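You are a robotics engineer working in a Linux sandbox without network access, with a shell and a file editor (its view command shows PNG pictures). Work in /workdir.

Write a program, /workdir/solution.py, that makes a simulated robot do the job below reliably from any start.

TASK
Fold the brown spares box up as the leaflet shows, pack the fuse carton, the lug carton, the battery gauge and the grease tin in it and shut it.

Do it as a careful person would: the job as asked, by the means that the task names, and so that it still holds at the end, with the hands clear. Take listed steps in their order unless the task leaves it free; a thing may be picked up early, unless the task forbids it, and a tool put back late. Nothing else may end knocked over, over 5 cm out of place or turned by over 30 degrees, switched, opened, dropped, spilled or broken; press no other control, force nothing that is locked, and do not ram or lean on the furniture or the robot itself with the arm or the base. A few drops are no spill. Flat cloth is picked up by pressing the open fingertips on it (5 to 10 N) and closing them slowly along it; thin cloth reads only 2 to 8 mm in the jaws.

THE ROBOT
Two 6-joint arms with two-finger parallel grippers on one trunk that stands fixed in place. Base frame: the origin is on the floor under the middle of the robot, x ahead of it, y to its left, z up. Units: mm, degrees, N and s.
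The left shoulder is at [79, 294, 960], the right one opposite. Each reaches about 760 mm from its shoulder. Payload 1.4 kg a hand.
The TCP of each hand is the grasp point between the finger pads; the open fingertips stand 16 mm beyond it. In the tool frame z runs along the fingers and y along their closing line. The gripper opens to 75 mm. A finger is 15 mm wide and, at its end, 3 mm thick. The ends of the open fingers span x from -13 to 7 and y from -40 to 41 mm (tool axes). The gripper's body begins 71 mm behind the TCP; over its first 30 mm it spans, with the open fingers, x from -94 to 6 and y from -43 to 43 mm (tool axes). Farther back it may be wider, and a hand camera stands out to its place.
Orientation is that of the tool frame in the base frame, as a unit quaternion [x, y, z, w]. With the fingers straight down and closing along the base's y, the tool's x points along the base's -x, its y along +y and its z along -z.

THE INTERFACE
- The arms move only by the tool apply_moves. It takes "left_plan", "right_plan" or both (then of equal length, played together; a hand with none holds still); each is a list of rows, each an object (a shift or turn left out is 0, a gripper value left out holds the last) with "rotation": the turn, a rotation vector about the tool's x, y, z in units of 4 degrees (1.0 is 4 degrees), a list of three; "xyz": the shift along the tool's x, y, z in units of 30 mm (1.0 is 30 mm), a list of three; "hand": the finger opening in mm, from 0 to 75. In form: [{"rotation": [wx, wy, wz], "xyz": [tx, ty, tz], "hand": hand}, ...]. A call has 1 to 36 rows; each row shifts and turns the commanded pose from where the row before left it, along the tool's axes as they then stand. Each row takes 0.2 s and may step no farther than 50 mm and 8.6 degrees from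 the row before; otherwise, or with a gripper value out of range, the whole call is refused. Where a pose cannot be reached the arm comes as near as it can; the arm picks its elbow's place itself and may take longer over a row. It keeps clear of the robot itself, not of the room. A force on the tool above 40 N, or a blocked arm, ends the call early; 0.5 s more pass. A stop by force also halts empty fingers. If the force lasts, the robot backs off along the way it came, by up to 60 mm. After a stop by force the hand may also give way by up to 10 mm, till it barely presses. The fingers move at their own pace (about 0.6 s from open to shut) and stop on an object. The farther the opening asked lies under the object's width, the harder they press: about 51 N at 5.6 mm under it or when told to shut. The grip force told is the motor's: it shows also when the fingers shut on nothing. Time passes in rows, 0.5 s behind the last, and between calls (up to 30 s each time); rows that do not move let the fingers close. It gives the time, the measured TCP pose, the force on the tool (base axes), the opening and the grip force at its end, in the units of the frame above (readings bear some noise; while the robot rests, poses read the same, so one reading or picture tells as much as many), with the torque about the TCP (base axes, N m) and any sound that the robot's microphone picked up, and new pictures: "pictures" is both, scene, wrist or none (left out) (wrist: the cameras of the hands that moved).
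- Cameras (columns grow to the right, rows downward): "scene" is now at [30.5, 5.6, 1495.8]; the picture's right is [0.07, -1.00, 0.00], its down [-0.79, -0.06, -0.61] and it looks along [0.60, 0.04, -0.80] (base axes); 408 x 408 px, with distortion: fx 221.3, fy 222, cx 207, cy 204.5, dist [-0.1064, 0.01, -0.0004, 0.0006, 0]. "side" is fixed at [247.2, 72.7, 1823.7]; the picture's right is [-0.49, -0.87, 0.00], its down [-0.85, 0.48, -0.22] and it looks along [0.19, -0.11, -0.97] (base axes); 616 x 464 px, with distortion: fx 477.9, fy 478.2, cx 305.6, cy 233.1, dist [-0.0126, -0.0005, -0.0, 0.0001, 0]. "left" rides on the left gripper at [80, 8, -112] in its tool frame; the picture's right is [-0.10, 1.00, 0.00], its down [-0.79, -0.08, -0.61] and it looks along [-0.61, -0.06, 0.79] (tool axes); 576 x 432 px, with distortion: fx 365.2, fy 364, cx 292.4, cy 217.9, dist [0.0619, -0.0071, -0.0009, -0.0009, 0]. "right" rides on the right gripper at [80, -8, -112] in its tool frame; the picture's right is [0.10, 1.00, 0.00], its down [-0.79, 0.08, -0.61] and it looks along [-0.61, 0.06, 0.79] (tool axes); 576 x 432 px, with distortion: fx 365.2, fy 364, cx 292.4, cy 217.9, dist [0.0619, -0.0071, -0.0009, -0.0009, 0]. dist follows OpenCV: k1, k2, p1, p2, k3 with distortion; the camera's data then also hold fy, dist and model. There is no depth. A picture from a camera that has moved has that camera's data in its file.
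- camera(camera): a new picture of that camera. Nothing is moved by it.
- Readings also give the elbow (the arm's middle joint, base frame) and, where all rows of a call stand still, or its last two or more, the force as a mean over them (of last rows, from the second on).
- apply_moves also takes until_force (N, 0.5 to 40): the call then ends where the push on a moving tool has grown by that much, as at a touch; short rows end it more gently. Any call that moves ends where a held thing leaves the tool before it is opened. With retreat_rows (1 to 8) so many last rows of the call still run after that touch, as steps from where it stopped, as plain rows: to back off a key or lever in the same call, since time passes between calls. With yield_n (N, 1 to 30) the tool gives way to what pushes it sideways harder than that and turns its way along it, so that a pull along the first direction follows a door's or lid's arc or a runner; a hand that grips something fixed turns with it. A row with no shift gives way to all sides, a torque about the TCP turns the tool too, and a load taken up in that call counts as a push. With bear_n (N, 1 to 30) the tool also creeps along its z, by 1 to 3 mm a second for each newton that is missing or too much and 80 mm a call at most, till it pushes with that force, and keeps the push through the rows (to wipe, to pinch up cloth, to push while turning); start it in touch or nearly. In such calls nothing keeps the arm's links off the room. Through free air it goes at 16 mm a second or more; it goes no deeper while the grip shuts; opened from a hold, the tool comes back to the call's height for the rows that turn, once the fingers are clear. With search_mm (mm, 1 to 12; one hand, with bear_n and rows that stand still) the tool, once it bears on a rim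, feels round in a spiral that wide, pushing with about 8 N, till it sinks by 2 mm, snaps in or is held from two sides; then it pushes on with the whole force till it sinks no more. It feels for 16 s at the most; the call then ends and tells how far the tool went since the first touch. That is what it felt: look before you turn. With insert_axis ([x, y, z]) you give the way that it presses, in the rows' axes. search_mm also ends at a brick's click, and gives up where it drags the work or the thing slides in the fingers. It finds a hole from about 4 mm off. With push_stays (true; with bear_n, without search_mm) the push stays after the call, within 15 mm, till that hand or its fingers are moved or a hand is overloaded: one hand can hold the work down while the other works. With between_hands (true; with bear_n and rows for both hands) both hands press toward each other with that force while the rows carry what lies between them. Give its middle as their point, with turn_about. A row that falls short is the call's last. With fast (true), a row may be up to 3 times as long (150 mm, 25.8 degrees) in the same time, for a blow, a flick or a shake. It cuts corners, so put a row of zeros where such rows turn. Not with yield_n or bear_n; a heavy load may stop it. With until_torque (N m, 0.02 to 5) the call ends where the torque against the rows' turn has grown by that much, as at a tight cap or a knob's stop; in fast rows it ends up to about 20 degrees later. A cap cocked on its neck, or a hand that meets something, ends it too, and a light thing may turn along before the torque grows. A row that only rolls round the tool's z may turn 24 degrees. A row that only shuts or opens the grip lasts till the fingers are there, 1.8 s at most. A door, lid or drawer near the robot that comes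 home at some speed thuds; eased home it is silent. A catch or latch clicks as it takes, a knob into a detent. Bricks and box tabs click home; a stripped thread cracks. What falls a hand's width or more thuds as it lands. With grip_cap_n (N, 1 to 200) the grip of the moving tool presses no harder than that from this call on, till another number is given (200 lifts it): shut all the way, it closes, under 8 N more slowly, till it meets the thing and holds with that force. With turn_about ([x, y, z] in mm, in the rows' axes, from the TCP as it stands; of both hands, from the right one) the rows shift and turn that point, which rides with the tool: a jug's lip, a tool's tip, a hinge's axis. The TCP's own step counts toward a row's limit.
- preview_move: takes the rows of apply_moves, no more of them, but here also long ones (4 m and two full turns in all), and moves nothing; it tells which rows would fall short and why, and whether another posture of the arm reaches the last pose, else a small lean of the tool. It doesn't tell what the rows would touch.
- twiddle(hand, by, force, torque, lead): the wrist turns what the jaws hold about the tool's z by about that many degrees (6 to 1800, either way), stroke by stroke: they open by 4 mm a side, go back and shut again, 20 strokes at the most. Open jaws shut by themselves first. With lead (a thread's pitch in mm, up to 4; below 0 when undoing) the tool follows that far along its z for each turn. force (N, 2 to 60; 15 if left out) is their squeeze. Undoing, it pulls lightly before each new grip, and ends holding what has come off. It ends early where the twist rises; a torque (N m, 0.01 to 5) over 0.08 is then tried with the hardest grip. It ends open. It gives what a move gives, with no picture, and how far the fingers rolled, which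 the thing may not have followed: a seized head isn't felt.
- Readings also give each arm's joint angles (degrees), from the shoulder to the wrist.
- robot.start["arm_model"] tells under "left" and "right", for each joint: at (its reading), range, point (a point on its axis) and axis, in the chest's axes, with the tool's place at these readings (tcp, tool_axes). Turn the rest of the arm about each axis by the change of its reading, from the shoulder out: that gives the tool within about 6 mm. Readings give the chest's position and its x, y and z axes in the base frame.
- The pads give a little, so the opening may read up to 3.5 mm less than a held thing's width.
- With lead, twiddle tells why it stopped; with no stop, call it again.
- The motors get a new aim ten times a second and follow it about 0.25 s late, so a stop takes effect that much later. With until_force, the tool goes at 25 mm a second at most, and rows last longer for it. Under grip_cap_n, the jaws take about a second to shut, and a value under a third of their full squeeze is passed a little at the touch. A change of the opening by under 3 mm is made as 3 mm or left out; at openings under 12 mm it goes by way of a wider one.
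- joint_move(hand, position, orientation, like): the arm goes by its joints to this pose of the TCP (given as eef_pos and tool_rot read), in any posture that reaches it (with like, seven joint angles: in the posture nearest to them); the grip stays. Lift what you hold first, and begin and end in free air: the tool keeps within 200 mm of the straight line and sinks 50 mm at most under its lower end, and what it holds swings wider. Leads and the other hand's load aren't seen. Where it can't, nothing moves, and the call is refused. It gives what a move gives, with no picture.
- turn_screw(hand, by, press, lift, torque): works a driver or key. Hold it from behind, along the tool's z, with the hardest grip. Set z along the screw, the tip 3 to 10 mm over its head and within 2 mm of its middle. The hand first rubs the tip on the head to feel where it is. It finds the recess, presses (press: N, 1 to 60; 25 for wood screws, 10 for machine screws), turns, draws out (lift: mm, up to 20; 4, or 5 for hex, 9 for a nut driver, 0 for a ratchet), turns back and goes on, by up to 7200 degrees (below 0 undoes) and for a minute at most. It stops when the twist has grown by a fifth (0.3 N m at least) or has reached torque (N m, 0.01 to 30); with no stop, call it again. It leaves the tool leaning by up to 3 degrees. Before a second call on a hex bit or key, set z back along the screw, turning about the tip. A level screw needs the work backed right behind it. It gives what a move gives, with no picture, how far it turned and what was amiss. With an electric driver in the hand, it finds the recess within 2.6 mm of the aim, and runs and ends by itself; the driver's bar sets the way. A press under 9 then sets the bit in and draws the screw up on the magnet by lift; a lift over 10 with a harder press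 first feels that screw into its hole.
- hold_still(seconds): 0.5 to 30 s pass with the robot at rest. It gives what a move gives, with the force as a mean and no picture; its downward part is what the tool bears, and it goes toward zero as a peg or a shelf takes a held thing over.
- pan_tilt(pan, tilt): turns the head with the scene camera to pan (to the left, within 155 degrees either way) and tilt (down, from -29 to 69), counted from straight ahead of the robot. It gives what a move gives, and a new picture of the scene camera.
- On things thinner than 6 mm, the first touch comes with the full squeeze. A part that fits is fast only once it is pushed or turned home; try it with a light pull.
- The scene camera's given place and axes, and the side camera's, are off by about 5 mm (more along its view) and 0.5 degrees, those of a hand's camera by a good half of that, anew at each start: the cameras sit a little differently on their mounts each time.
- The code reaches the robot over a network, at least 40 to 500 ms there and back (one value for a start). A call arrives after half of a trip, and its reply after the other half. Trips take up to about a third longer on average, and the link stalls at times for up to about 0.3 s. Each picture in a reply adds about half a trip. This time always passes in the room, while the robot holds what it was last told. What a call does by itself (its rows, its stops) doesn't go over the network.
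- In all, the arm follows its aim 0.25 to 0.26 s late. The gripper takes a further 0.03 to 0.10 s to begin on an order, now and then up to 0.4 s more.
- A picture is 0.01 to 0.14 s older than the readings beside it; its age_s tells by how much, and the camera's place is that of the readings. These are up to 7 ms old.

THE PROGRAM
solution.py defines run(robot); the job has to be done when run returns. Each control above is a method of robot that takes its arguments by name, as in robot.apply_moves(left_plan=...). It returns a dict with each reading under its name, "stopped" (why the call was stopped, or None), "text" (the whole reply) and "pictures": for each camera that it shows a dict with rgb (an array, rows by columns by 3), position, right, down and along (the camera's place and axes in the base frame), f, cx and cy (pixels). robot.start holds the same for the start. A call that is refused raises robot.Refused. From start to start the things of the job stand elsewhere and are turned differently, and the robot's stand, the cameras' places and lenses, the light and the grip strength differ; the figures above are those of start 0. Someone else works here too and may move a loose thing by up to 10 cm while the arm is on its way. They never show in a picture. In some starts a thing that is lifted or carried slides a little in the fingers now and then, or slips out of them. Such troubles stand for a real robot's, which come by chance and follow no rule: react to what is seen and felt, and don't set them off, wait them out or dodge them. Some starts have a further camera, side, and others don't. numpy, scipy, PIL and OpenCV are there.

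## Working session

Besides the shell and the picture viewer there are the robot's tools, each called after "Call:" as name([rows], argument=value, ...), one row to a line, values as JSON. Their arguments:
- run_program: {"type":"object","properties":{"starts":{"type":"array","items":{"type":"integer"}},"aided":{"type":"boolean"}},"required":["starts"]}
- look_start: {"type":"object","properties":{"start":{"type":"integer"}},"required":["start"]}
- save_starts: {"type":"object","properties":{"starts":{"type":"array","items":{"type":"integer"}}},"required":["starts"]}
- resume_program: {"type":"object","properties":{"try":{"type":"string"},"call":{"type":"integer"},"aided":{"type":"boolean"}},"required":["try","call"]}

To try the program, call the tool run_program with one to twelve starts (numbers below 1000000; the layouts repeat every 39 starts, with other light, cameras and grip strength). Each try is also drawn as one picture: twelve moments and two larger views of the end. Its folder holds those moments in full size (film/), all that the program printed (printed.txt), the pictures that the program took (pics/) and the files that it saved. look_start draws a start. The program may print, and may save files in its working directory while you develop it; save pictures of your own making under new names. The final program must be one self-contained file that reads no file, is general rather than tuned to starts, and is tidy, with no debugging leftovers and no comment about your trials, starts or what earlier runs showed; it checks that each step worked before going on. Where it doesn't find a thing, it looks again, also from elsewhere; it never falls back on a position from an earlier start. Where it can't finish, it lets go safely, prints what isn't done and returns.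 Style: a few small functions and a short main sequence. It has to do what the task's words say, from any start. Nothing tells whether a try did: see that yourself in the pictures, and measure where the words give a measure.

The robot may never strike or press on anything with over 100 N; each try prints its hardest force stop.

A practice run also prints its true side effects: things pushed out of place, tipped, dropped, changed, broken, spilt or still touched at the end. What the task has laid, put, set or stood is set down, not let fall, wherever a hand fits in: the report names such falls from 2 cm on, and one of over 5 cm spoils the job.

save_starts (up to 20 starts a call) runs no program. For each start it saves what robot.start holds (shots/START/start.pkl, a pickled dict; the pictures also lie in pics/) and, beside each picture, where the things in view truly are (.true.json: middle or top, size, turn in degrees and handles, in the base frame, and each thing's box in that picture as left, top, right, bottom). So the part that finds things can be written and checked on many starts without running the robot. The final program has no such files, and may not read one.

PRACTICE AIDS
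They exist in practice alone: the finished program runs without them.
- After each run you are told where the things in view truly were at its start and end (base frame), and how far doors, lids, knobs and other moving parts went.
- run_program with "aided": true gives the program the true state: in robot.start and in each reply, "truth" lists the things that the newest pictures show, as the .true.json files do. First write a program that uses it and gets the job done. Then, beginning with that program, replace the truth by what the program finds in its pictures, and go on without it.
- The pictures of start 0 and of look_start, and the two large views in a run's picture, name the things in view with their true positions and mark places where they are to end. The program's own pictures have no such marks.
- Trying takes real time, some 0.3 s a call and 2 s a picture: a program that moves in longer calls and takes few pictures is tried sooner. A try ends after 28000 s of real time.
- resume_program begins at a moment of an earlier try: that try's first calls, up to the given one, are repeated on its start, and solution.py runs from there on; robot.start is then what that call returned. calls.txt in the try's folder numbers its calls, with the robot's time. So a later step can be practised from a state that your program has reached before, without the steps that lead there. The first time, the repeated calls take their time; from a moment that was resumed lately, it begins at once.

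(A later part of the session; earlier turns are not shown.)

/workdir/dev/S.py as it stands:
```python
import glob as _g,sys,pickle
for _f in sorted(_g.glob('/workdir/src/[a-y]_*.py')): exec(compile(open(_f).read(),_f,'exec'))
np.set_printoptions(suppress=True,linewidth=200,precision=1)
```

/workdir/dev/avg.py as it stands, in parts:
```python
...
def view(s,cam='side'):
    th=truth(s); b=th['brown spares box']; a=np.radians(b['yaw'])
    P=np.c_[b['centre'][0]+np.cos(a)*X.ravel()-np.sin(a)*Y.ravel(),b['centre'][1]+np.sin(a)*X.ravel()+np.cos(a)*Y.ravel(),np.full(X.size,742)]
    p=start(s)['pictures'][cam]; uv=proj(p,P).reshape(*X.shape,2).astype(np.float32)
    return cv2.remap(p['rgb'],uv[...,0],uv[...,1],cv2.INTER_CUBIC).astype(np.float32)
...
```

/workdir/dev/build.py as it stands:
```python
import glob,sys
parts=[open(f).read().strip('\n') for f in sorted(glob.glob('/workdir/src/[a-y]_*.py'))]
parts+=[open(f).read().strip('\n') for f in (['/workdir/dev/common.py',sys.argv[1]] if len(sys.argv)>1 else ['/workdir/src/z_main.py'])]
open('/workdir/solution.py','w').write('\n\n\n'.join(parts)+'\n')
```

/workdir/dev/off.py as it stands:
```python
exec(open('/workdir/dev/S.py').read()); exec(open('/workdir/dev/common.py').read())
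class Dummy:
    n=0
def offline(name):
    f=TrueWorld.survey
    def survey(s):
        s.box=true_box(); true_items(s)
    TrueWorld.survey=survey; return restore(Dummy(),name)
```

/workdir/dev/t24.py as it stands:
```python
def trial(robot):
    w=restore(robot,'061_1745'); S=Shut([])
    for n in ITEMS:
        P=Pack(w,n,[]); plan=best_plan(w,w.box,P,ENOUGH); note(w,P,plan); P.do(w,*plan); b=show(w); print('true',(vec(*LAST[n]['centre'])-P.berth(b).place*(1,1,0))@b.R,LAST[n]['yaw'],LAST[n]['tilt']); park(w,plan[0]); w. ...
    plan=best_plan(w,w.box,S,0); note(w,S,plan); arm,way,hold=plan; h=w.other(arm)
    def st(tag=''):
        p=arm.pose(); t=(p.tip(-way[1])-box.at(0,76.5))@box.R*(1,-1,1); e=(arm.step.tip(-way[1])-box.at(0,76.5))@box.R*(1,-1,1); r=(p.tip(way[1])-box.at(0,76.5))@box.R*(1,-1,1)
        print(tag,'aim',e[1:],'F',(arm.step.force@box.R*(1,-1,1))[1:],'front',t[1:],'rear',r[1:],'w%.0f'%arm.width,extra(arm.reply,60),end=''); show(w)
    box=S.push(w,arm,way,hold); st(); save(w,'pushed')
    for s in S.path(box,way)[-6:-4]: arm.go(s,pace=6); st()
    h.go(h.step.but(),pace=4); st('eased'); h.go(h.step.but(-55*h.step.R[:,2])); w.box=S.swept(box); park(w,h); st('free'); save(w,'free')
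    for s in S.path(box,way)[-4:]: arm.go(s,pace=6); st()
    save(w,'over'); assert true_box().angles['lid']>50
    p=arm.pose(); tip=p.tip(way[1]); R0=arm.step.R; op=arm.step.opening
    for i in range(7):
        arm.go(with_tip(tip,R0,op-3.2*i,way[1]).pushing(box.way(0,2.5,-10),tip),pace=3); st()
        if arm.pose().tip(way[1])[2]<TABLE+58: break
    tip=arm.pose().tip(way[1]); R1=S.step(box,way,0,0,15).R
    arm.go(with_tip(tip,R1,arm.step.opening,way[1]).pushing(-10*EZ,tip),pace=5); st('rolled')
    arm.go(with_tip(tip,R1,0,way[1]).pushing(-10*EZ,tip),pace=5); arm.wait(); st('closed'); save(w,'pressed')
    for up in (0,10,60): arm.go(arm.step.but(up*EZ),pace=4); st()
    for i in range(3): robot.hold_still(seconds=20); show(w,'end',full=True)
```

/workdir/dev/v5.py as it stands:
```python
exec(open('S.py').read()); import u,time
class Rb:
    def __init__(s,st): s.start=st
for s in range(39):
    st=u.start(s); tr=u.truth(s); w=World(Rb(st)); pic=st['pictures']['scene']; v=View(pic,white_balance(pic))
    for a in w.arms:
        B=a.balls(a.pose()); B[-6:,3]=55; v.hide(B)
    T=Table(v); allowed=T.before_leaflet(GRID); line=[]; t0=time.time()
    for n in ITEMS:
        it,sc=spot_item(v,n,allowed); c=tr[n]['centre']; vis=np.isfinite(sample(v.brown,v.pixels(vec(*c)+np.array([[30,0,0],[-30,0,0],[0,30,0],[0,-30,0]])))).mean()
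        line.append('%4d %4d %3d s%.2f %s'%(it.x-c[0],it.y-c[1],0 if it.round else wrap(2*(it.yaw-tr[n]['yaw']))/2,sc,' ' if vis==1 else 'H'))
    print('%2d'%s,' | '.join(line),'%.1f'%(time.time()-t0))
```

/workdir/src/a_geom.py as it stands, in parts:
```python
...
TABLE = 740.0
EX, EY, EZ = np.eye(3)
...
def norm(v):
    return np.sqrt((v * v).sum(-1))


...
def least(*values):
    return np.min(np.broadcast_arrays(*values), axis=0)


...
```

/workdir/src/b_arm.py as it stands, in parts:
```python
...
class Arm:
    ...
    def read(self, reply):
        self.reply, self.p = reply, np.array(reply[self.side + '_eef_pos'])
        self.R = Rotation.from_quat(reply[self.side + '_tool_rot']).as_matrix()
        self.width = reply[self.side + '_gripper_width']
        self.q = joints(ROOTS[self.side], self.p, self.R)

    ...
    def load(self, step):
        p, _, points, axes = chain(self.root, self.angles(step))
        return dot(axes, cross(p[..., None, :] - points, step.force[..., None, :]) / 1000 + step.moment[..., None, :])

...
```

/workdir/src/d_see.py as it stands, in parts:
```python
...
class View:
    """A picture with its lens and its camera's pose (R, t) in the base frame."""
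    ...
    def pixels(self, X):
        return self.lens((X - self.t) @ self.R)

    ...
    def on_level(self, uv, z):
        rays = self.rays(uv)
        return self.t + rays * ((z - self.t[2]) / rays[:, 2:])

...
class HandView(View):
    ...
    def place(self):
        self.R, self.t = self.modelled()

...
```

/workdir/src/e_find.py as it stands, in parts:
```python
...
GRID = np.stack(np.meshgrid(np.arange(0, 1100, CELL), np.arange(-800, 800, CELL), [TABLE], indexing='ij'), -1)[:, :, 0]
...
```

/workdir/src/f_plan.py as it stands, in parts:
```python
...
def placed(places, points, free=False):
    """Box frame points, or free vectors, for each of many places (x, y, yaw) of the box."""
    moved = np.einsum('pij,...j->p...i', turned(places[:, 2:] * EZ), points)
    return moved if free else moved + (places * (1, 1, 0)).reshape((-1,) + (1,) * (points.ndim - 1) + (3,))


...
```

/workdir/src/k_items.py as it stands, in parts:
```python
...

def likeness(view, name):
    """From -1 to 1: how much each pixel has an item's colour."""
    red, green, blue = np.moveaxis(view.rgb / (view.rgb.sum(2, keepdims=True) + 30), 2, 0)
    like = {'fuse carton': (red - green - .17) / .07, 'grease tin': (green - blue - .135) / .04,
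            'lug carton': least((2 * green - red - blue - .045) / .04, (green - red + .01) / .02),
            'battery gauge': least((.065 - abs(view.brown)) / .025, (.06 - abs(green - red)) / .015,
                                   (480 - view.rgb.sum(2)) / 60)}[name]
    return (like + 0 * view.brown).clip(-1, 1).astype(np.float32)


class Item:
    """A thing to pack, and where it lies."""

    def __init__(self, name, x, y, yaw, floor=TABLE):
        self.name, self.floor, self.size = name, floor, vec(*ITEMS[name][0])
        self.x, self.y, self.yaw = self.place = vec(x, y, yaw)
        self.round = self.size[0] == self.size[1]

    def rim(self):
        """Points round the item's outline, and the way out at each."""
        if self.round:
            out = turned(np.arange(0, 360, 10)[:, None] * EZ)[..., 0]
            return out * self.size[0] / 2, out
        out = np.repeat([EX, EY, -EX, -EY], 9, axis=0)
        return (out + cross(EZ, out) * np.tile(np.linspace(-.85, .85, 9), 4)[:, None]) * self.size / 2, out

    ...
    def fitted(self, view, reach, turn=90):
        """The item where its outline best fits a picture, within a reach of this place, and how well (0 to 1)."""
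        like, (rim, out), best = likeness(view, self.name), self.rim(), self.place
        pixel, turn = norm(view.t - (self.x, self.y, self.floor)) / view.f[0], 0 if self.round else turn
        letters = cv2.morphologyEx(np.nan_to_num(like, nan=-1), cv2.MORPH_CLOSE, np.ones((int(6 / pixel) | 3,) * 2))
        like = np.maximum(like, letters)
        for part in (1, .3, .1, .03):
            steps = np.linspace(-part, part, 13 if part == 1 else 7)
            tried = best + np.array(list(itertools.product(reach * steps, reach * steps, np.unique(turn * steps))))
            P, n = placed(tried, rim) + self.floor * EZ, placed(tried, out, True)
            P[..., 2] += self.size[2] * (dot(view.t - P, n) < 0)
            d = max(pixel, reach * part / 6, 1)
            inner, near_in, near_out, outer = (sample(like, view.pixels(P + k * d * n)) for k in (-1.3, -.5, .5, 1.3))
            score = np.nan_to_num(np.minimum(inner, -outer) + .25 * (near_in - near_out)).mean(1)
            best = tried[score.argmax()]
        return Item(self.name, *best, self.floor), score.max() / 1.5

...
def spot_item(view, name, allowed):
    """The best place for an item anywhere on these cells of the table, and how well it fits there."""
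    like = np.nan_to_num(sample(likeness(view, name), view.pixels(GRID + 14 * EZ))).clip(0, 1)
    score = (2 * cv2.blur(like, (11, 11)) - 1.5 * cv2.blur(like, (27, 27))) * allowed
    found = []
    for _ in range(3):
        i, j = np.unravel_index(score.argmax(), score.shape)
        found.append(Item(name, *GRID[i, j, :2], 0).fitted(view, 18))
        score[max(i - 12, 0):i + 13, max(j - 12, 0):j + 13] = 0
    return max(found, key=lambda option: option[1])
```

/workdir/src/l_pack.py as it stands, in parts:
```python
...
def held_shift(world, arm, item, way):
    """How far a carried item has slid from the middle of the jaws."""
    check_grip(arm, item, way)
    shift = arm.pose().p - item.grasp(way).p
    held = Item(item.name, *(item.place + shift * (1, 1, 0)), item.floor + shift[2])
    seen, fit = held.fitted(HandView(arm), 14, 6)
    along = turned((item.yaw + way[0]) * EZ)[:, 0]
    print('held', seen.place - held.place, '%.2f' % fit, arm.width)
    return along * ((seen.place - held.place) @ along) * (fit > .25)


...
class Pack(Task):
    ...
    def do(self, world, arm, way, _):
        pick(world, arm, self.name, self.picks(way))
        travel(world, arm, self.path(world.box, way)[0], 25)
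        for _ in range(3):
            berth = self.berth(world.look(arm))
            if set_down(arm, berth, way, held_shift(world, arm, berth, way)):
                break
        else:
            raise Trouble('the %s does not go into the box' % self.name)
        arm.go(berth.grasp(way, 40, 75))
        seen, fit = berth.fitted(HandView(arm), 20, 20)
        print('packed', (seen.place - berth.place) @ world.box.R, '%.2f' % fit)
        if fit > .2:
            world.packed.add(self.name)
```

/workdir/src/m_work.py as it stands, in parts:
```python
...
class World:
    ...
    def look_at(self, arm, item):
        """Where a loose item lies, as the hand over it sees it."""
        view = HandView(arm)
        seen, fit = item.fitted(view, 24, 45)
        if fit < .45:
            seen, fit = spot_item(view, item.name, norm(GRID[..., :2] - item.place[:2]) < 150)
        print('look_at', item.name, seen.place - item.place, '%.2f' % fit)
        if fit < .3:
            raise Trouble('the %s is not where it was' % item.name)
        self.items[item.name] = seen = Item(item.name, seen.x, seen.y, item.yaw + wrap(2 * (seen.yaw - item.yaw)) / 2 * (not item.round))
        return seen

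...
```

Call:
resume_program(try="061_start0", call=1745, aided=true)

```text
start 0: the program ran to its end; ended at 3984 s after 42 calls; force stops 0; side effects: none; picture: runs/062_start0/film.png
truly, at the start (base frame, mm): brown spares box middle [416.0, 65.0, 741.0], turned -169.0 degrees; fuse carton middle [366.0, 419.0, 749.0], turned 59.0 degrees; brown spares box inside top [416.0, 64.0, 743.0], turned -169.0 degrees; lug carton middle [524.0, 359.0, 750.0], turned -31.0 degrees; battery gauge middle [457.0, -380.0, 750.0], turned 108.0 degrees; grease tin middle [522.0, -293.0, 749.0], turned 139.0 degrees; brown spares box inner wall middle [385.0, 217.0, 741.0], turned to 0.0 degrees (shut 90.0, open 0.0); brown spares box wall top middle [390.0, 191.0, 741.0], turned to -0.0 degrees (shut 90.0, open 0.0); brown spares box front wall middle [396.0, 164.0, 741.0], turned to -0.0 degrees (shut 90.0, open 0.0); brown spares box right front ear middle [277.0, 142.0, 741.0], turned to -0.0 degrees (shut 90.0, open 0.0); brown spares box right side middle [297.0, 42.0, 741.0], turned to 0.0 degrees (shut 90.0, open 0.0); brown spares box left front ear middle [514.0, 189.0, 741.0], turned to -0.0 degrees (shut 90.0, open 0.0); brown spares box left side middle [534.0, 89.0, 741.0], turned to 0.0 degrees (shut 90.0, open 0.0); brown spares box back wall middle [435.0, -33.0, 741.0], turned to -0.0 degrees (shut 90.0, open 0.0); brown spares box right back ear middle [317.0, -57.0, 741.0], turned to 0.0 degrees (shut 90.0, open 0.0); brown spares box left back ear middle [553.0, -9.0, 741.0], turned to 0.0 degrees (shut 90.0, open 0.0)
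truly, at the end (base frame, mm): brown spares box middle [389.0, 17.0, 741.0], turned 179.0 degrees; fuse carton middle [430.0, 37.0, 752.0], turned -90.0 degrees; brown spares box inside top [389.0, 15.0, 743.0], turned 179.0 degrees; lug carton middle [343.0, 42.0, 753.0], turned -90.0 degrees; battery gauge middle [457.0, -380.0, 750.0], turned 108.0 degrees; grease tin middle [522.0, -293.0, 749.0], turned 139.0 degrees; brown spares box lid flap middle [385.0, -194.0, 896.0], turned to 44.1 degrees (shut 90.0, open 0.0); brown spares box left lid wing middle [478.0, -136.0, 839.0], turned to 91.2 degrees (shut 90.0, open 0.0); brown spares box lid middle [386.0, -145.0, 824.0], turned to 7.1 degrees (shut 90.0, open 0.0); brown spares box right lid wing middle [294.0, -132.0, 839.0], turned to 89.2 degrees (shut 90.0, open 0.0); brown spares box back wall middle [387.0, -78.0, 757.0], turned to 39.7 degrees (shut 90.0, open 0.0); brown spares box left back ear middle [458.0, -57.0, 766.0], turned to 90.0 degrees (shut 90.0, open 0.0); brown spares box right back ear middle [319.0, -55.0, 765.0], turned to 90.0 degrees (shut 90.0, open 0.0); brown spares box left side middle [486.0, 15.0, 766.0], turned to 88.8 degrees (shut 90.0, open 0.0); brown spares box right side middle [293.0, 19.0, 766.0], turned to 90.7 degrees (shut 90.0, open 0.0)
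truly, parts that move: brown spares box inner wall turns from 90 (shut) to 0 (open) degrees: 0 at the start, 0 to 98 on the way, 97.9 at the end; brown spares box wall top turns from 90 (shut) to 0 (open) degrees: -0 at the start, -0 to 81.2 on the way, 81.2 at the end; brown spares box front wall turns from 90 (shut) to 0 (open) degrees: -0 at the start, -0 to 89.5 on the way, 89.5 at the end; brown spares box right front ear turns from 90 (shut) to 0 (open) degrees: -0 at the start, -0 to -0 on the way, -0 at the end; brown spares box right side turns from 90 (shut) to 0 (open) degrees: 0 at the start, 0 to 90.7 on the way, 90.7 at the end; brown spares box left front ear turns from 90 (shut) to 0 (open) degrees: -0 at the start, -0 to 89.6 on the way, 89.6 at the end; brown spares box left side turns from 90 (shut) to 0 (open) degrees: 0 at the start, 0 to 88.8 on the way, 88.8 at the end; brown spares box back wall turns from 90 (shut) to 0 (open) degrees: -0 at the start, -0 to 90.5 on the way, 39.7 at the end
```

```bash
cd /workdir && cat dev/p; dev/p 200 | sed 's/np.float64//g; s/array//g'
```

```text
#!/bin/bash
grep -v '^$' $(ls -d /workdir/runs/* | tail -1)/printed.txt | cut -c1-${1:-170}
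  ## survey 389.0 17.0 179.0  iw=98 wt=81 fw=90 rfe=90 lfe=92 rbe=90 lbe=90 rs=91 ls=89 bw=40 lid=7 flap=44 rw=89 lw=91
DO packing the fuse carton left ((0.0), 0) 
   call 1746 t 3900 cpu 0
look_at fuse carton [ 0.6  1.4 -0.5] 0.87
  ## look 389.0 17.0 179.0  
held [-0.1 -1.3  0.7] 0.43 44.7
packed [ 1.6 -1.7  0.2] 0.78
  ##  389.0 17.0 179.0  
true [  2.4  -1.7 752. ] -90.0 0
  ## survey 389.0 17.0 179.0  
DO packing the lug carton left ((0.0), -15) 
   call 1766 t 3942 cpu 1
look_at lug carton [-1.6  1.6 -0.4] 0.70
  ## look 389.0 17.0 179.0  
held [-3.1 -5.3  0.6] 0.40 47.7
packed [ 2.7 -2.8  0. ] 0.71
  ##  389.0 17.0 179.0  
true [  3.4  -3.2 753. ] -90.0 0
  ## survey 389.0 17.0 179.0  
DO packing the battery gauge right ((270.0), 0) 
   call 1785 t 3981 cpu 1
look_at battery gauge [  -5.8   -2.4 -179.1] 0.22
Traceback (most recent call last):
  File "solution.py", line 1812, in run
    try: trial(Counted(robot))
         ~~~~~^^^^^^^^^^^^^^^^
  File "solution.py", line 1821, in trial
    P=Pack(w,n,[]); plan=best_plan(w,w.box,P,ENOUGH); note(w,P,plan); P.do(w,*plan); b=show(w); print('true',(vec(*LAST[n]['centre'])-P.berth(b).place*(1,1,0))@b.R,LAST[n]['yaw'],LAST[n]['tilt']); par
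                                                                      ~~~~^^^^^^^^^
  File "solution.py", line 1650, in do
    pick(world, arm, self.name, self.picks(way))
    ~~~~^^^^^^^^^^^^^^^^^^^^^^^^^^^^^^^^^^^^^^^^
  File "solution.py", line 1576, in pick
    seen = world.look_at(arm, item)
  File "solution.py", line 1688, in look_at
    raise Trouble('the %s is not where it was' % item.name)
<run_path>.Trouble: the battery gauge is not where it was
```

```bash
cd /workdir && ls runs/062_start0/pics/*.png | xargs -n1 basename | tr '\n' ' '; cat > dev/v8.py <<'E'
exec(open('off.py').read()); import u,glob
w=offline('062_1785'); a=w.arms[1]; f=sorted(glob.glob('/workdir/runs/062_start0/pics/*_right.png'))[-1]; p=u.load(f); v=View(p,a.gains)
L=sorted(glob.glob('/workdir/runs/062_start0/pics/*_left.png'))
like=likeness(v,'battery gauge'); im=[v.rgb.clip(0,255),np.dstack([like*127+128]*3),u.load(L[1])['rgb'],u.load(L[-1])['rgb']]
cv2.imwrite('/tmp/m.png',np.vstack([np.hstack(im[:2]),np.hstack(im[2:])]).astype(np.uint8)[...,::-1]); print(a.gains)
E
cd dev; python3 v8.py
```

```text
1839_scene.png 1840_scene.png 1842_left.png 1849_side.png 1850_left.png 1857_left.png 1858_side.png 1860_scene.png 1862_left.png 1868_side.png 1869_left.png 1876_left.png 1877_side.png 1879_scene.png 1881_right.png [0.9 0.8 0.8]
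```

View /tmp/m.png

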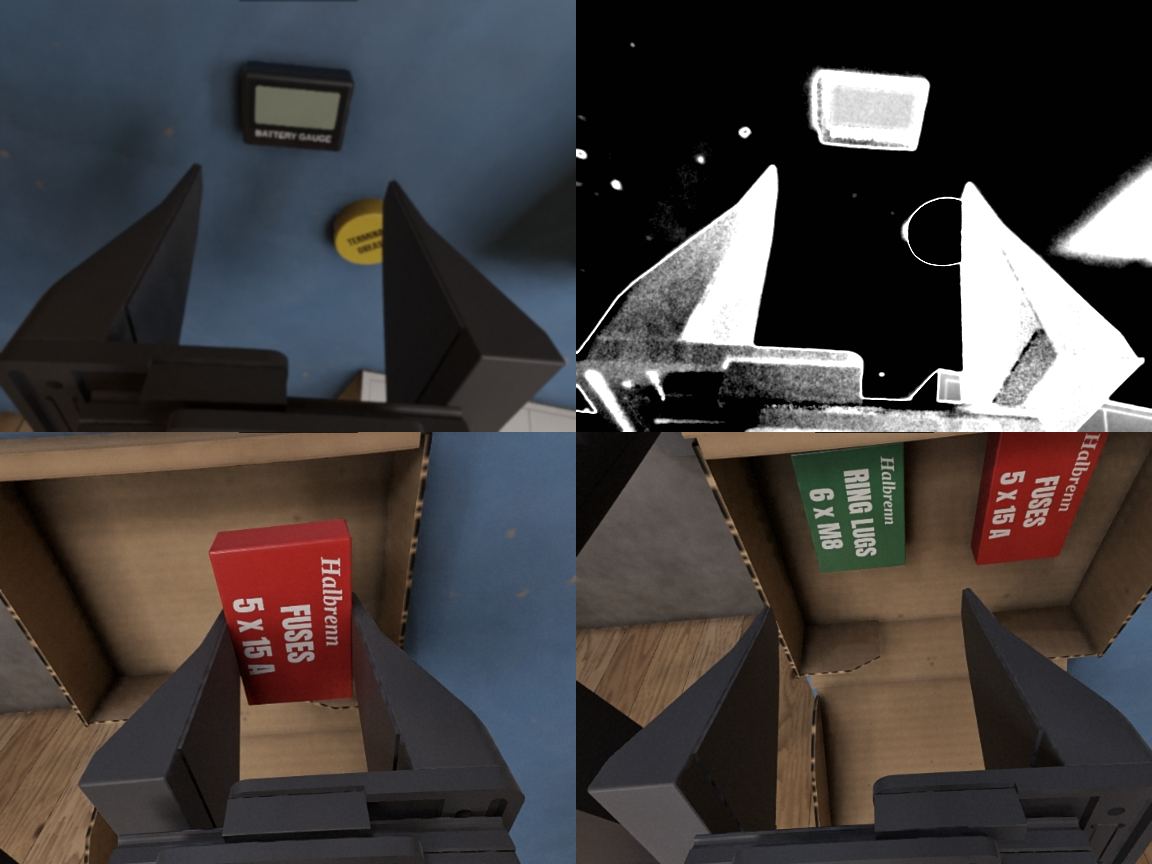

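```bash
cd /workdir && python3 - <<'E'
def sub(p,a,b):
    s=open(p).read(); assert a in s,(p,a); open(p,'w').write(s.replace(a,b))
p='src/k_items.py'; s=open(p).read()
a=s.index("def likeness"); b=s.index("class Item")
s=s[:a]+'''def likeness(view, name, pixel):
    """From -2 to 2: how much each pixel has an item's colour; lettering is filled in."""
    red, green, blue = np.moveaxis(view.rgb / (view.rgb.sum(2, keepdims=True) + 30), 2, 0)
    like = {'fuse carton': (red - green - .17) / .11, 'grease tin': (green - blue - .135) / .06,
            'lug carton': least((2 * green - red - blue - .045) / .05, (green - red + .01) / .03),
            'battery gauge': np.log(62 / (view.rgb.max(2) + 4)) / .35}[name]
    like = (like + 0 * view.brown).clip(-2, 2).astype(np.float32)
    return np.maximum(like, cv2.morphologyEx(np.nan_to_num(like, nan=-2), cv2.MORPH_CLOSE, np.ones((int(20 / pixel) | 1,) * 2)))


'''+s[b:]
a=s.index("        like, (rim, out), best"); b=s.index("        for part in (1, .3")
s=s[:a]+"""        pixel, turn = norm(view.t - (self.x, self.y, self.floor)) / view.f[0], 0 if self.round else turn
        like, (rim, out), best = likeness(view, self.name, pixel), self.rim(), self.place
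"""+s[b:]
s=s.replace("score = np.nan_to_num(np.minimum(inner, -outer) + .25 * (near_in - near_out)).mean(1)","score = np.nan_to_num(least(inner + .7, (inner - outer) / 1.3, 1).clip(-.3) + .1 * (near_in - near_out)).mean(1)")
s=s.replace("score.max() / 1.5","score.max()").replace("likeness(view, name), view.pixels(GRID + 14 * EZ))).clip(0, 1)","likeness(view, name, (view.t[2] - TABLE) / view.f[0]), view.pixels(GRID + 14 * EZ)) + .3).clip(0, 1)")
open(p,'w').write(s)
E
cd dev; python3 v5.py 2>&1 | grep -v Warn | tr '|' '\n' | grep -v ' H' | awk '{printf "%s |", $0} NR%5==0 {print ""}' | sed 's/  */ /g'; cat >> v8.py <<'E'
print(w.items['battery gauge'].place); it,f=w.items['battery gauge'].fitted(v,24,45); print(it.place,f); it,f=spot_item(v,'grease tin',1); print(it.place,f); it,f=spot_item(v,'battery gauge',1); print(it.place,f)
E
sed -i "s/likeness(v,'battery gauge')/likeness(v,'battery gauge',.6)\/2/" v8.py; python3 v8.py
```

```text
 2 -7 0 s1.02 | 3 -6 0 s1.12 0.6 | 4 7 0 s1.12 0.6 | -7 10 1 s1.00 | 5 1 2 3 s1.11 |
 6 -2 2 0 s1.07 | 0 -4 -2 s1.09 | 7 -1 2 4 s1.11 | 0 2 -3 s1.12 | 327 -214 76 s0.46 |
 -2 4 0 s1.03 0.6 | 8 0 0 s1.12 | 12 -1 0 s1.12 0.6 | -2 3 -1 s0.95 | 2 4 0 s1.12 |
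12 10 15 -2 s1.05 | 12 1 2 s0.98 | 8 1 0 s1.11 0.5 |13 11 12 5 s1.03 | -4 0 2 s0.99 |
 -9 3 1 s1.12 | -9 0 0 s1.06 0.5 | 5 4 1 s0.89 | 6 4 0 s1.11 0.5 | 362 -280 -20 s0.44 |
 4 -12 0 s1.07 0.5 |18 2 -1 3 s0.98 | -5 -10 1 s1.13 | -5 -12 2 s1.09 | 5 -1 2 s0.92 |
 3 -2 0 s1.07 0.5 | 2 4 0 s1.10 0.6 |22 0 8 2 s1.02 | 0 4 -4 s0.93 |23 7 3 0 s0.88 |
 161 -189 -81 s0.44 | 5 3 0 s1.08 0.6 | 0 5 3 s0.84 | 2 5 0 s1.07 0.5 |27 -2 0 -3 s0.99 |
 -1 1 2 s1.08 |28 5 5 2 s1.13 | 0 -5 -4 s0.95 | 118 -381 40 s0.45 | 4 -4 0 s1.12 0.5 |
 3 -3 7 s0.82 | 4 -3 0 s0.99 0.5 |34 10 3 -1 s1.08 | 10 2 2 s1.13 | 3 4 -4 s1.03 |
35 -8 1 0 s0.98 | -7 2 0 s1.13 | -12 6 -2 s1.07 | -13 7 0 s0.88 0.4 |36 0 5 4 s1.05 |
 2 5 -1 s1.09 | 7 8 -1 s1.03 |38 -3 4 3 s1.06 |[0.9 0.8 0.8]
[ 457. -380.  108.]
[ 458.6 -383.4  111.5] 0.8601923680139912
[ 520.  -292.2    0. ] 0.25668273686128995
[ 737.  -293.4  -68.1] 0.5087627978846303
```

```bash
cd /workdir && sed -i "s/if fit < .45:/if fit < .6:/; s/if fit < .3:/if fit < .45:/" src/m_work.py && sed -i "s/(fit > .25)/(fit > .35)/; s/if fit > .2:/if fit > .4:/" src/l_pack.py && sed -i "s/061_1745/062_1785/; s/for n in ITEMS:/for n in list(w.items):/" dev/t24.py && python3 dev/build.py dev/t24.py; tail -3 runs/062_start0/calls.txt | cut -c1-150
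```

```text
1785 3980.7 s camera
1786 3984.0 s apply_moves
1787 3984.1 s camera
```

Call:
resume_program(try="062_start0", call=1785, aided=true)

```text
start 0: the program ran to its end; ended at 4203 s after 96 calls; force stops 0; side effects: none; picture: runs/063_start0/film.png
truly, at the start (base frame, mm): brown spares box middle [416.0, 65.0, 741.0], turned -169.0 degrees; fuse carton middle [366.0, 419.0, 749.0], turned 59.0 degrees; brown spares box inside top [416.0, 64.0, 743.0], turned -169.0 degrees; lug carton middle [524.0, 359.0, 750.0], turned -31.0 degrees; battery gauge middle [457.0, -380.0, 750.0], turned 108.0 degrees; grease tin middle [522.0, -293.0, 749.0], turned 139.0 degrees; brown spares box inner wall middle [385.0, 217.0, 741.0], turned to 0.0 degrees (shut 90.0, open 0.0); brown spares box wall top middle [390.0, 191.0, 741.0], turned to -0.0 degrees (shut 90.0, open 0.0); brown spares box front wall middle [396.0, 164.0, 741.0], turned to -0.0 degrees (shut 90.0, open 0.0); brown spares box right front ear middle [277.0, 142.0, 741.0], turned to -0.0 degrees (shut 90.0, open 0.0); brown spares box right side middle [297.0, 42.0, 741.0], turned to 0.0 degrees (shut 90.0, open 0.0); brown spares box left front ear middle [514.0, 189.0, 741.0], turned to -0.0 degrees (shut 90.0, open 0.0); brown spares box left side middle [534.0, 89.0, 741.0], turned to 0.0 degrees (shut 90.0, open 0.0); brown spares box back wall middle [435.0, -33.0, 741.0], turned to -0.0 degrees (shut 90.0, open 0.0); brown spares box right back ear middle [317.0, -57.0, 741.0], turned to 0.0 degrees (shut 90.0, open 0.0); brown spares box left back ear middle [553.0, -9.0, 741.0], turned to 0.0 degrees (shut 90.0, open 0.0)
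truly, at the end (base frame, mm): fuse carton middle [421.0, -1.0, 752.0], turned -89.0 degrees; brown spares box inside top [380.0, -26.0, 743.0], turned 180.0 degrees; lug carton middle [334.0, 2.0, 753.0], turned -89.0 degrees; brown spares box lid middle [380.0, -31.0, 786.0], turned to 95.0 degrees (shut 90.0, open 0.0); brown spares box wall top middle [381.0, 50.0, 790.0], turned to 82.9 degrees (shut 90.0, open 0.0); brown spares box inner wall middle [381.0, 46.0, 767.0], turned to 96.1 degrees (shut 90.0, open 0.0); brown spares box lid flap middle [381.0, 41.0, 763.0], turned to 84.7 degrees (shut 90.0, open 0.0); brown spares box front wall middle [381.0, 53.0, 766.0], turned to 89.4 degrees (shut 90.0, open 0.0); brown spares box right lid wing middle [288.0, -29.0, 768.0], turned to 89.1 degrees (shut 90.0, open 0.0); brown spares box back wall middle [380.0, -102.0, 766.0], turned to 87.6 degrees (shut 90.0, open 0.0); brown spares box right side middle [284.0, -24.0, 766.0], turned to 90.6 degrees (shut 90.0, open 0.0); brown spares box left lid wing middle [472.0, -29.0, 768.0], turned to 91.2 degrees (shut 90.0, open 0.0); brown spares box left side middle [477.0, -24.0, 766.0], turned to 89.8 degrees (shut 90.0, open 0.0); leaflet middle [780.0, 30.0, 873.0], turned -84.0 degrees
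truly, parts that move: brown spares box inner wall turns from 90 (shut) to 0 (open) degrees: 0 at the start, 0 to 97.9 on the way, 96.1 at the end; brown spares box wall top turns from 90 (shut) to 0 (open) degrees: -0 at the start, -0 to 82.9 on the way, 82.9 at the end; brown spares box front wall turns from 90 (shut) to 0 (open) degrees: -0 at the start, -0 to 90.5 on the way, 89.4 at the end; brown spares box right front ear turns from 90 (shut) to 0 (open) degrees: -0 at the start, -0 to 90.5 on the way, 89.6 at the end; brown spares box right side turns from 90 (shut) to 0 (open) degrees: 0 at the start, 0 to 90.7 on the way, 90.6 at the end; brown spares box left front ear turns from 90 (shut) to 0 (open) degrees: -0 at the start, -0 to 90.8 on the way, 89.6 at the end; brown spares box left side turns from 90 (shut) to 0 (open) degrees: 0 at the start, 0 to 89.8 on the way, 89.8 at the end; brown spares box back wall turns from 90 (shut) to 0 (open) degrees: -0 at the start, -0 to 90.5 on the way, 87.6 at the end
```

```bash
cd /workdir && cat > dev/p <<'E'
#!/bin/bash
grep -v '^$' $(ls -d /workdir/runs/*${2} | tail -1)/printed.txt | sed 's/np.float64//g; s/array//g; s/np.int64//g; s/  */ /g' | cut -c1-${1:-200}
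E
dev/p
```

```text
 ## survey 389.0 17.0 179.0 iw=98 wt=81 fw=90 rfe=90 lfe=92 rbe=90 lbe=90 rs=91 ls=89 bw=40 lid=7 flap=44 rw=89 lw=91
DO packing the battery gauge right ((270.0), 0) 
 call 1786 t 3981 cpu 0
look_at battery gauge [-3.4 -3.4 0.2] 0.80
 ## look 389.0 17.0 179.0 
held [-2.2 8.7 0.9] 0.31 57.5
packed [ 3.4 -6.6 7.7] 0.56
 ## 389.0 17.0 179.0 lfe=90
true [ 4.3 -3.6 753. ] 179.0 0
 ## survey 389.0 17.0 179.0 
DO packing the grease tin right ((180.0), 0) 
 call 1805 t 4020 cpu 1
look_at grease tin [ -1. 3. -139.] 0.60
 ## look 389.0 17.0 179.0 
held [0.6 1.1 0. ] 0.33 48.4
packed [5.1 1.2 0. ] 0.36
 ## 389.0 17.0 179.0 rbe=88
true [ 5.2 4.8 752. ] -30.0 0
 ## survey 389.0 17.0 179.0 
DO shutting the lid right (0, -1, -15) (([ 48., -20., 22.]), ([-0. , 0.5, -0.9]))
 call 1825 t 4068 cpu 2
 ## look 389.0 17.0 179.0 
 aim [ 51.2 161.5] F [ 1.4 -0.7] front [ 47.2 158.8] rear [ 44.4 157.5] w0 ## 389.0 17.0 179.0 rbe=90 bw=90 lid=24
CHECKPOINT pushed 063_start0 1833
 aim [ 89.7 181.3] F [ 1.2 -1. ] front [ 85.8 178.2] rear [ 51.6 162.4] w35 ## 389.0 17.0 179.0 lid=29 flap=49
 aim [103. 168.6] F [ 0.3 -3.5] front [100.7 162.8] rear [ 64.2 153.2] w35 ## 389.0 17.0 179.0 lid=36 flap=70
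eased aim [103. 168.6] F [ 0.3 -3.5] front [100.7 162.8] rear [ 64.2 153.2] w35 ## 389.0 17.0 179.0 
free aim [103. 168.6] F [ 0.3 -3.5] front [100.8 162.6] rear [ 64.3 153.1] w35 ## 389.0 17.0 179.0 
CHECKPOINT free 063_start0 1842
 aim [125.3 143.7] F [-0. -2.7] front [123.1 139.3] rear [ 85.6 135.5] w35 ## 389.0 17.0 179.0 lid=48
 aim [144.2 105.2] F [-0.7 -3. ] front [141.2 101.1] rear [ 88.1 102.4] w50 ## 389.0 17.0 179.0 lid=62 flap=83
 aim [147.9 80.7] F [-1.5 -3.3] front [137.4 73.5] rear [73.6 81.9] w61 ## 389.0 8.0 179.0 lid=76
 aim [147.3 62.9] F [-2. -4.] front [139.4 62.6] rear [65.7 75.2] w72 ## 388.0 6.0 179.0 lid=78 flap=81
CHECKPOINT over 063_start0 1850
 aim [139.3 63.4] F [ -2.5 -10. ] front [140.6 63.6] rear [66.5 73.7] w72 ## 388.0 6.0 179.0 fw=89 lid=79 flap=78
 aim [136.2 63.9] F [ -2.5 -10. ] front [138.9 64.8] rear [66.6 74.1] w70 ## 388.0 6.0 179.0 fw=90 lfe=91 lid=78 flap=80
 aim [133. 64.4] F [ -2.5 -10. ] front [137.7 67.1] rear [68.8 75.2] w66 ## 388.0 6.0 179.0 lid=74 flap=86
 aim [129.8 64.9] F [ -2.5 -10. ] front [137.4 68.2] rear [70.8 75.6] w64 ## 388.0 6.0 179.0 iw=97 wt=82 lid=73 flap=89
 aim [126.7 65.4] F [ -2.5 -10. ] front [133.8 69.5] rear [71.1 76.5] w60 ## 388.0 6.0 179.0 lid=74 flap=92
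 aim [123.5 65.9] F [ -2.5 -10. ] front [114.3 50.5] rear [56.5 60.2] w56 ## 384.0 -13.0 179.0 iw=96 wt=83 fw=89 lfe=90 lid=88 flap=93
 aim [120.4 66.4] F [ -2.5 -10. ] front [112.3 48.4] rear [57.1 57.7] w53 ## 384.0 -15.0 179.0 fw=90 lid=90
rolled aim [110.6 72. ] F [ -0. -10.] front [100.9 61.8] rear [47.2 48.2] w52 ## 380.0 -24.0 180.0 fw=89 lid=95 flap=85
closed aim [60. 58.5] F [ -0. -10.] front [52.8 48.5] rear [49.9 47.8] w0 ## 380.0 -24.0 180.0 bw=88
CHECKPOINT pressed 063_start0 1869
 aim [60. 58.5] F [-0. 0.] front [56. 55.5] rear [53.1 54.7] w0 ## 380.0 -24.0 180.0 
 aim [60. 68.5] F [-0. 0.] front [55.4 66.1] rear [52.5 65.3] w0 ## 380.0 -24.0 180.0 
 aim [ 60. 128.5] F [-0. 0.] front [ 54.7 126.4] rear [ 51.8 125.6] w0 ## 380.0 -24.0 180.0 
 ## end 380.0 -24.0 180.0 iw=96 wt=83 fw=89 rfe=90 lfe=90 rbe=90 lbe=90 rs=91 ls=89 bw=88 lid=95 flap=85 rw=89 lw=91
 ## end 380.0 -24.0 180.0 iw=96 wt=83 fw=89 rfe=90 lfe=90 rbe=90 lbe=90 rs=91 ls=89 bw=88 lid=95 flap=85 rw=89 lw=91
 ## end 380.0 -24.0 180.0 iw=96 wt=83 fw=89 rfe=90 lfe=90 rbe=90 lbe=90 rs=91 ls=89 bw=88 lid=95 flap=85 rw=89 lw=91
```

View /workdir/runs/063_start0/film.png

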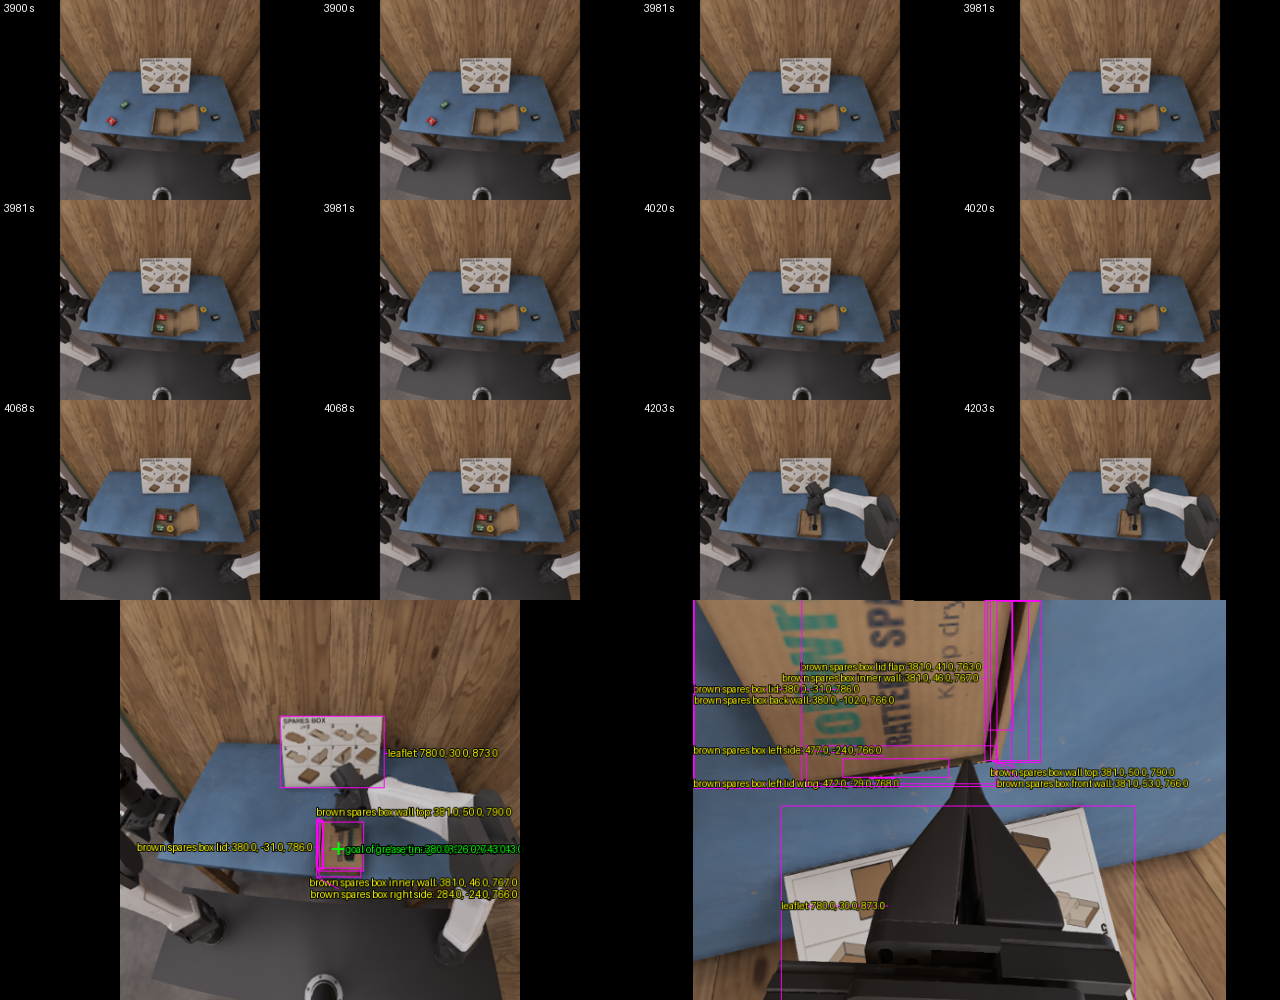

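```bash
cd /workdir
cat > dev/v8.py <<'E'
exec(open('off.py').read()); import u,glob
w=offline('063_1825'); a=w.arms[1]; F=sorted(glob.glob('/workdir/runs/063_start0/pics/*_right.png'))[:6]; T=[]
for f,n in zip(F,['battery gauge']*3+['grease tin']*3):
    v=View(u.load(f),a.gains); like=likeness(v,n,.5); T.append(np.vstack([(v.rgb*1.5).clip(0,255)[:300,100:480],np.dstack([like*63+128]*3)[:300,100:480]]))
cv2.imwrite('/tmp/m.png',cv2.resize(np.hstack(T).astype(np.uint8)[...,::-1],None,fx=.7,fy=.7))
E
cd dev; python3 v8.py
```

```text
(no output)
```

View /tmp/m.png

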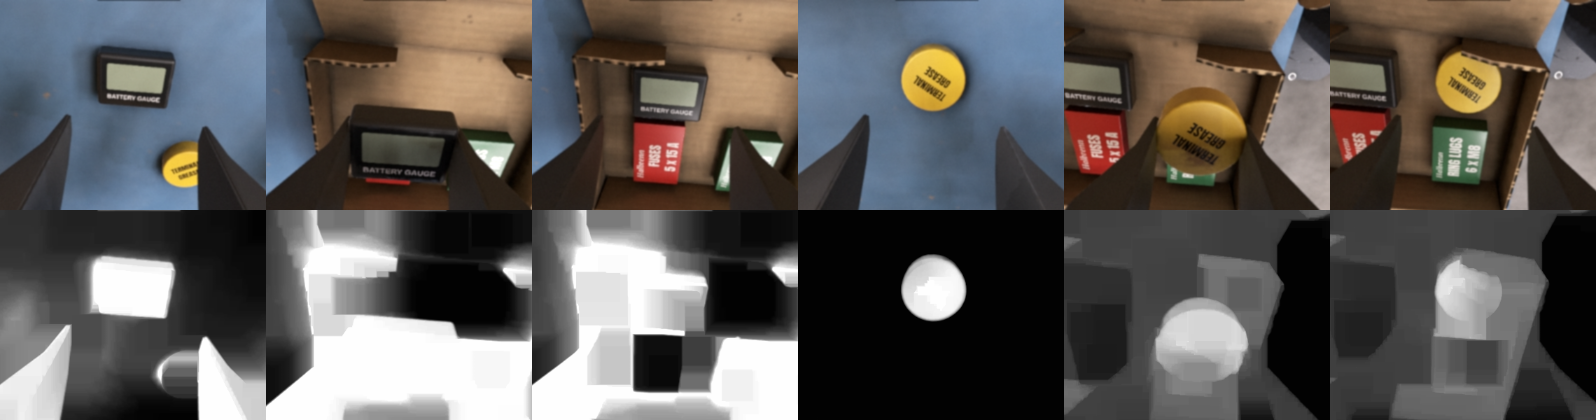

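```bash
cd /workdir && python3 - <<'E'
p='src/k_items.py'; s=open(p).read()
a=s.index("    like = {'fuse"); b=s.index("class Item")
s=s[:a]+'''    lime = 2 * green - red - blue - .045
    like = {'fuse carton': (red - green - .17) / .11, 'grease tin': least(lime / .04, (red - green - .015) / .025),
            'lug carton': least(lime / .05, (green - red + .01) / .03),
            'battery gauge': np.log(62 / (view.rgb.max(2) + 4)) / .35}[name]
    like, letters = (like + 0 * view.brown).clip(-3, 3).astype(np.float32), np.ones((int(3 / pixel) + 5 | 1,) * 2)
    return np.maximum(like, cv2.morphologyEx(np.nan_to_num(like, nan=-3), cv2.MORPH_CLOSE, letters))


'''+s[b:]
s=s.replace("From -2 to 2","From -3 to 3")
s=s.replace("""            score = np.nan_to_num(least(inner + .7, (inner - outer) / 1.3, 1).clip(-.3) + .1 * (near_in - near_out)).mean(1)
""","""            fit = least(inner + .7, (inner - outer) / 1.3, .8).clip(-.3) + .2 * (near_in - near_out).clip(-1, 1)
            score = np.nan_to_num(fit, nan=.3).mean(1)
""")
open(p,'w').write(s)
E
cat > dev/v8.py <<'E'
exec(open('off.py').read()); import u,glob
w=offline('063_1825'); a=w.arms[1]; F=sorted(glob.glob('/workdir/runs/063_start0/pics/*_right.png'))[:6]; T=[]
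for f,n,uv,h,yaw in zip(F,['battery gauge']*3+['grease tin']*3,[(293,113),(298,215),(296,135),(295,113),(297,200),(295,118)],[0,78,3]*2,[108,179,179,0,0,0]):
    v=View(u.load(f),a.gains); c=v.on_level([uv],TABLE+h+19)[0]; it,fit=Item(n,c[0]+5,c[1]-5,yaw,TABLE+h).fitted(v,16,15); print(it.place-(*c[:2],yaw),fit)
    im=(v.rgb*1.5).clip(0,255).astype(np.uint8); rim=placed(it.place[None],it.rim()[0])[0]
    for z in (0,it.size[2]):
        for q in v.pixels(rim+(it.floor+z)*EZ): cv2.circle(im,(int(q[0]),int(q[1])),1,(0,255,255) if z else (255,0,255),-1)
    T.append(im[20:300,170:420])
cv2.imwrite('/tmp/m.png',np.hstack(T)[...,::-1])
E
cd dev; python3 v8.py;  python3 v5.py 2>&1 | grep -v Warn | tr '|' '\n' | grep -v ' H' | awk '{printf "%s |", $0} NR%8==0 {print ""}' | sed 's/  */ /g'
```

```text
[ 3.6 -2.   3. ] 0.897602590183831
[4.5 2.1 3.1] 0.44661360214150697
[0.9 6.7 1.3] 0.6081631224285552
[-1.  -4.1  0. ] 0.9785117214752567
[2.  2.5 0. ] 0.6148680383184304
[-2.1  2.5  0. ] 0.6338092777334776
 1 -6 0 s0.95 | 2 -7 0 s1.00 0.5 | 2 8 0 s1.00 0.5 | -7 10 1 s0.92 | 5 2 2 1 s0.99 | 6 -1 3 1 s0.96 | 0 -3 0 s0.98 | 7 -2 2 3 s1.00 |
 -2 2 0 s1.00 | 155 -224 -17 s0.42 | -4 2 0 s1.00 0.5 | 8 0 1 s1.00 | 12 -4 0 s1.00 0.5 | -2 4 2 s0.91 | 2 4 0 s1.00 |12 9 15 -3 s0.95 |
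 12 1 2 s0.90 | 8 0 0 s0.99 0.4 |13 11 12 4 s0.94 | -4 0 2 s0.92 | -9 3 1 s0.99 | -5 0 0 s1.00 0.4 | 4 4 2 s0.84 | 5 1 0 s1.00 0.4 |
 361 -280 -18 s0.41 | 2 -14 0 s1.00 0.4 |18 2 -1 3 s0.91 | -4 -11 4 s1.00 | -5 -11 1 s0.99 | 5 -2 0 s0.89 | 6 -3 0 s1.00 0.5 | 0 2 0 s1.00 0.5 |
22 0 8 4 s0.95 | 0 7 -2 s0.87 |23 7 3 -1 s0.83 | 6 -193 4 s0.46 | 4 0 0 s1.00 0.5 | 0 6 2 s0.78 | 0 3 0 s1.00 0.4 |27 -2 0 -3 s0.92 |
 -1 0 2 s0.97 |28 5 5 1 s0.99 | 1 -6 -5 s0.89 | 119 -381 38 s0.43 | 4 -6 0 s1.00 0.4 | 3 -2 4 s0.76 | 3 -3 0 s1.00 0.5 |34 11 3 0 s0.98 |
 10 2 0 s0.99 | 4 5 0 s0.96 |35 -8 1 0 s0.90 | -7 1 2 s1.00 | 289 -161 79 s0.45 | -13 3 0 s1.00 0.4 |36 0 5 3 s0.96 | 2 5 0 s0.98 |
 7 9 0 s0.96 |38 -4 4 2 s0.96 |
```

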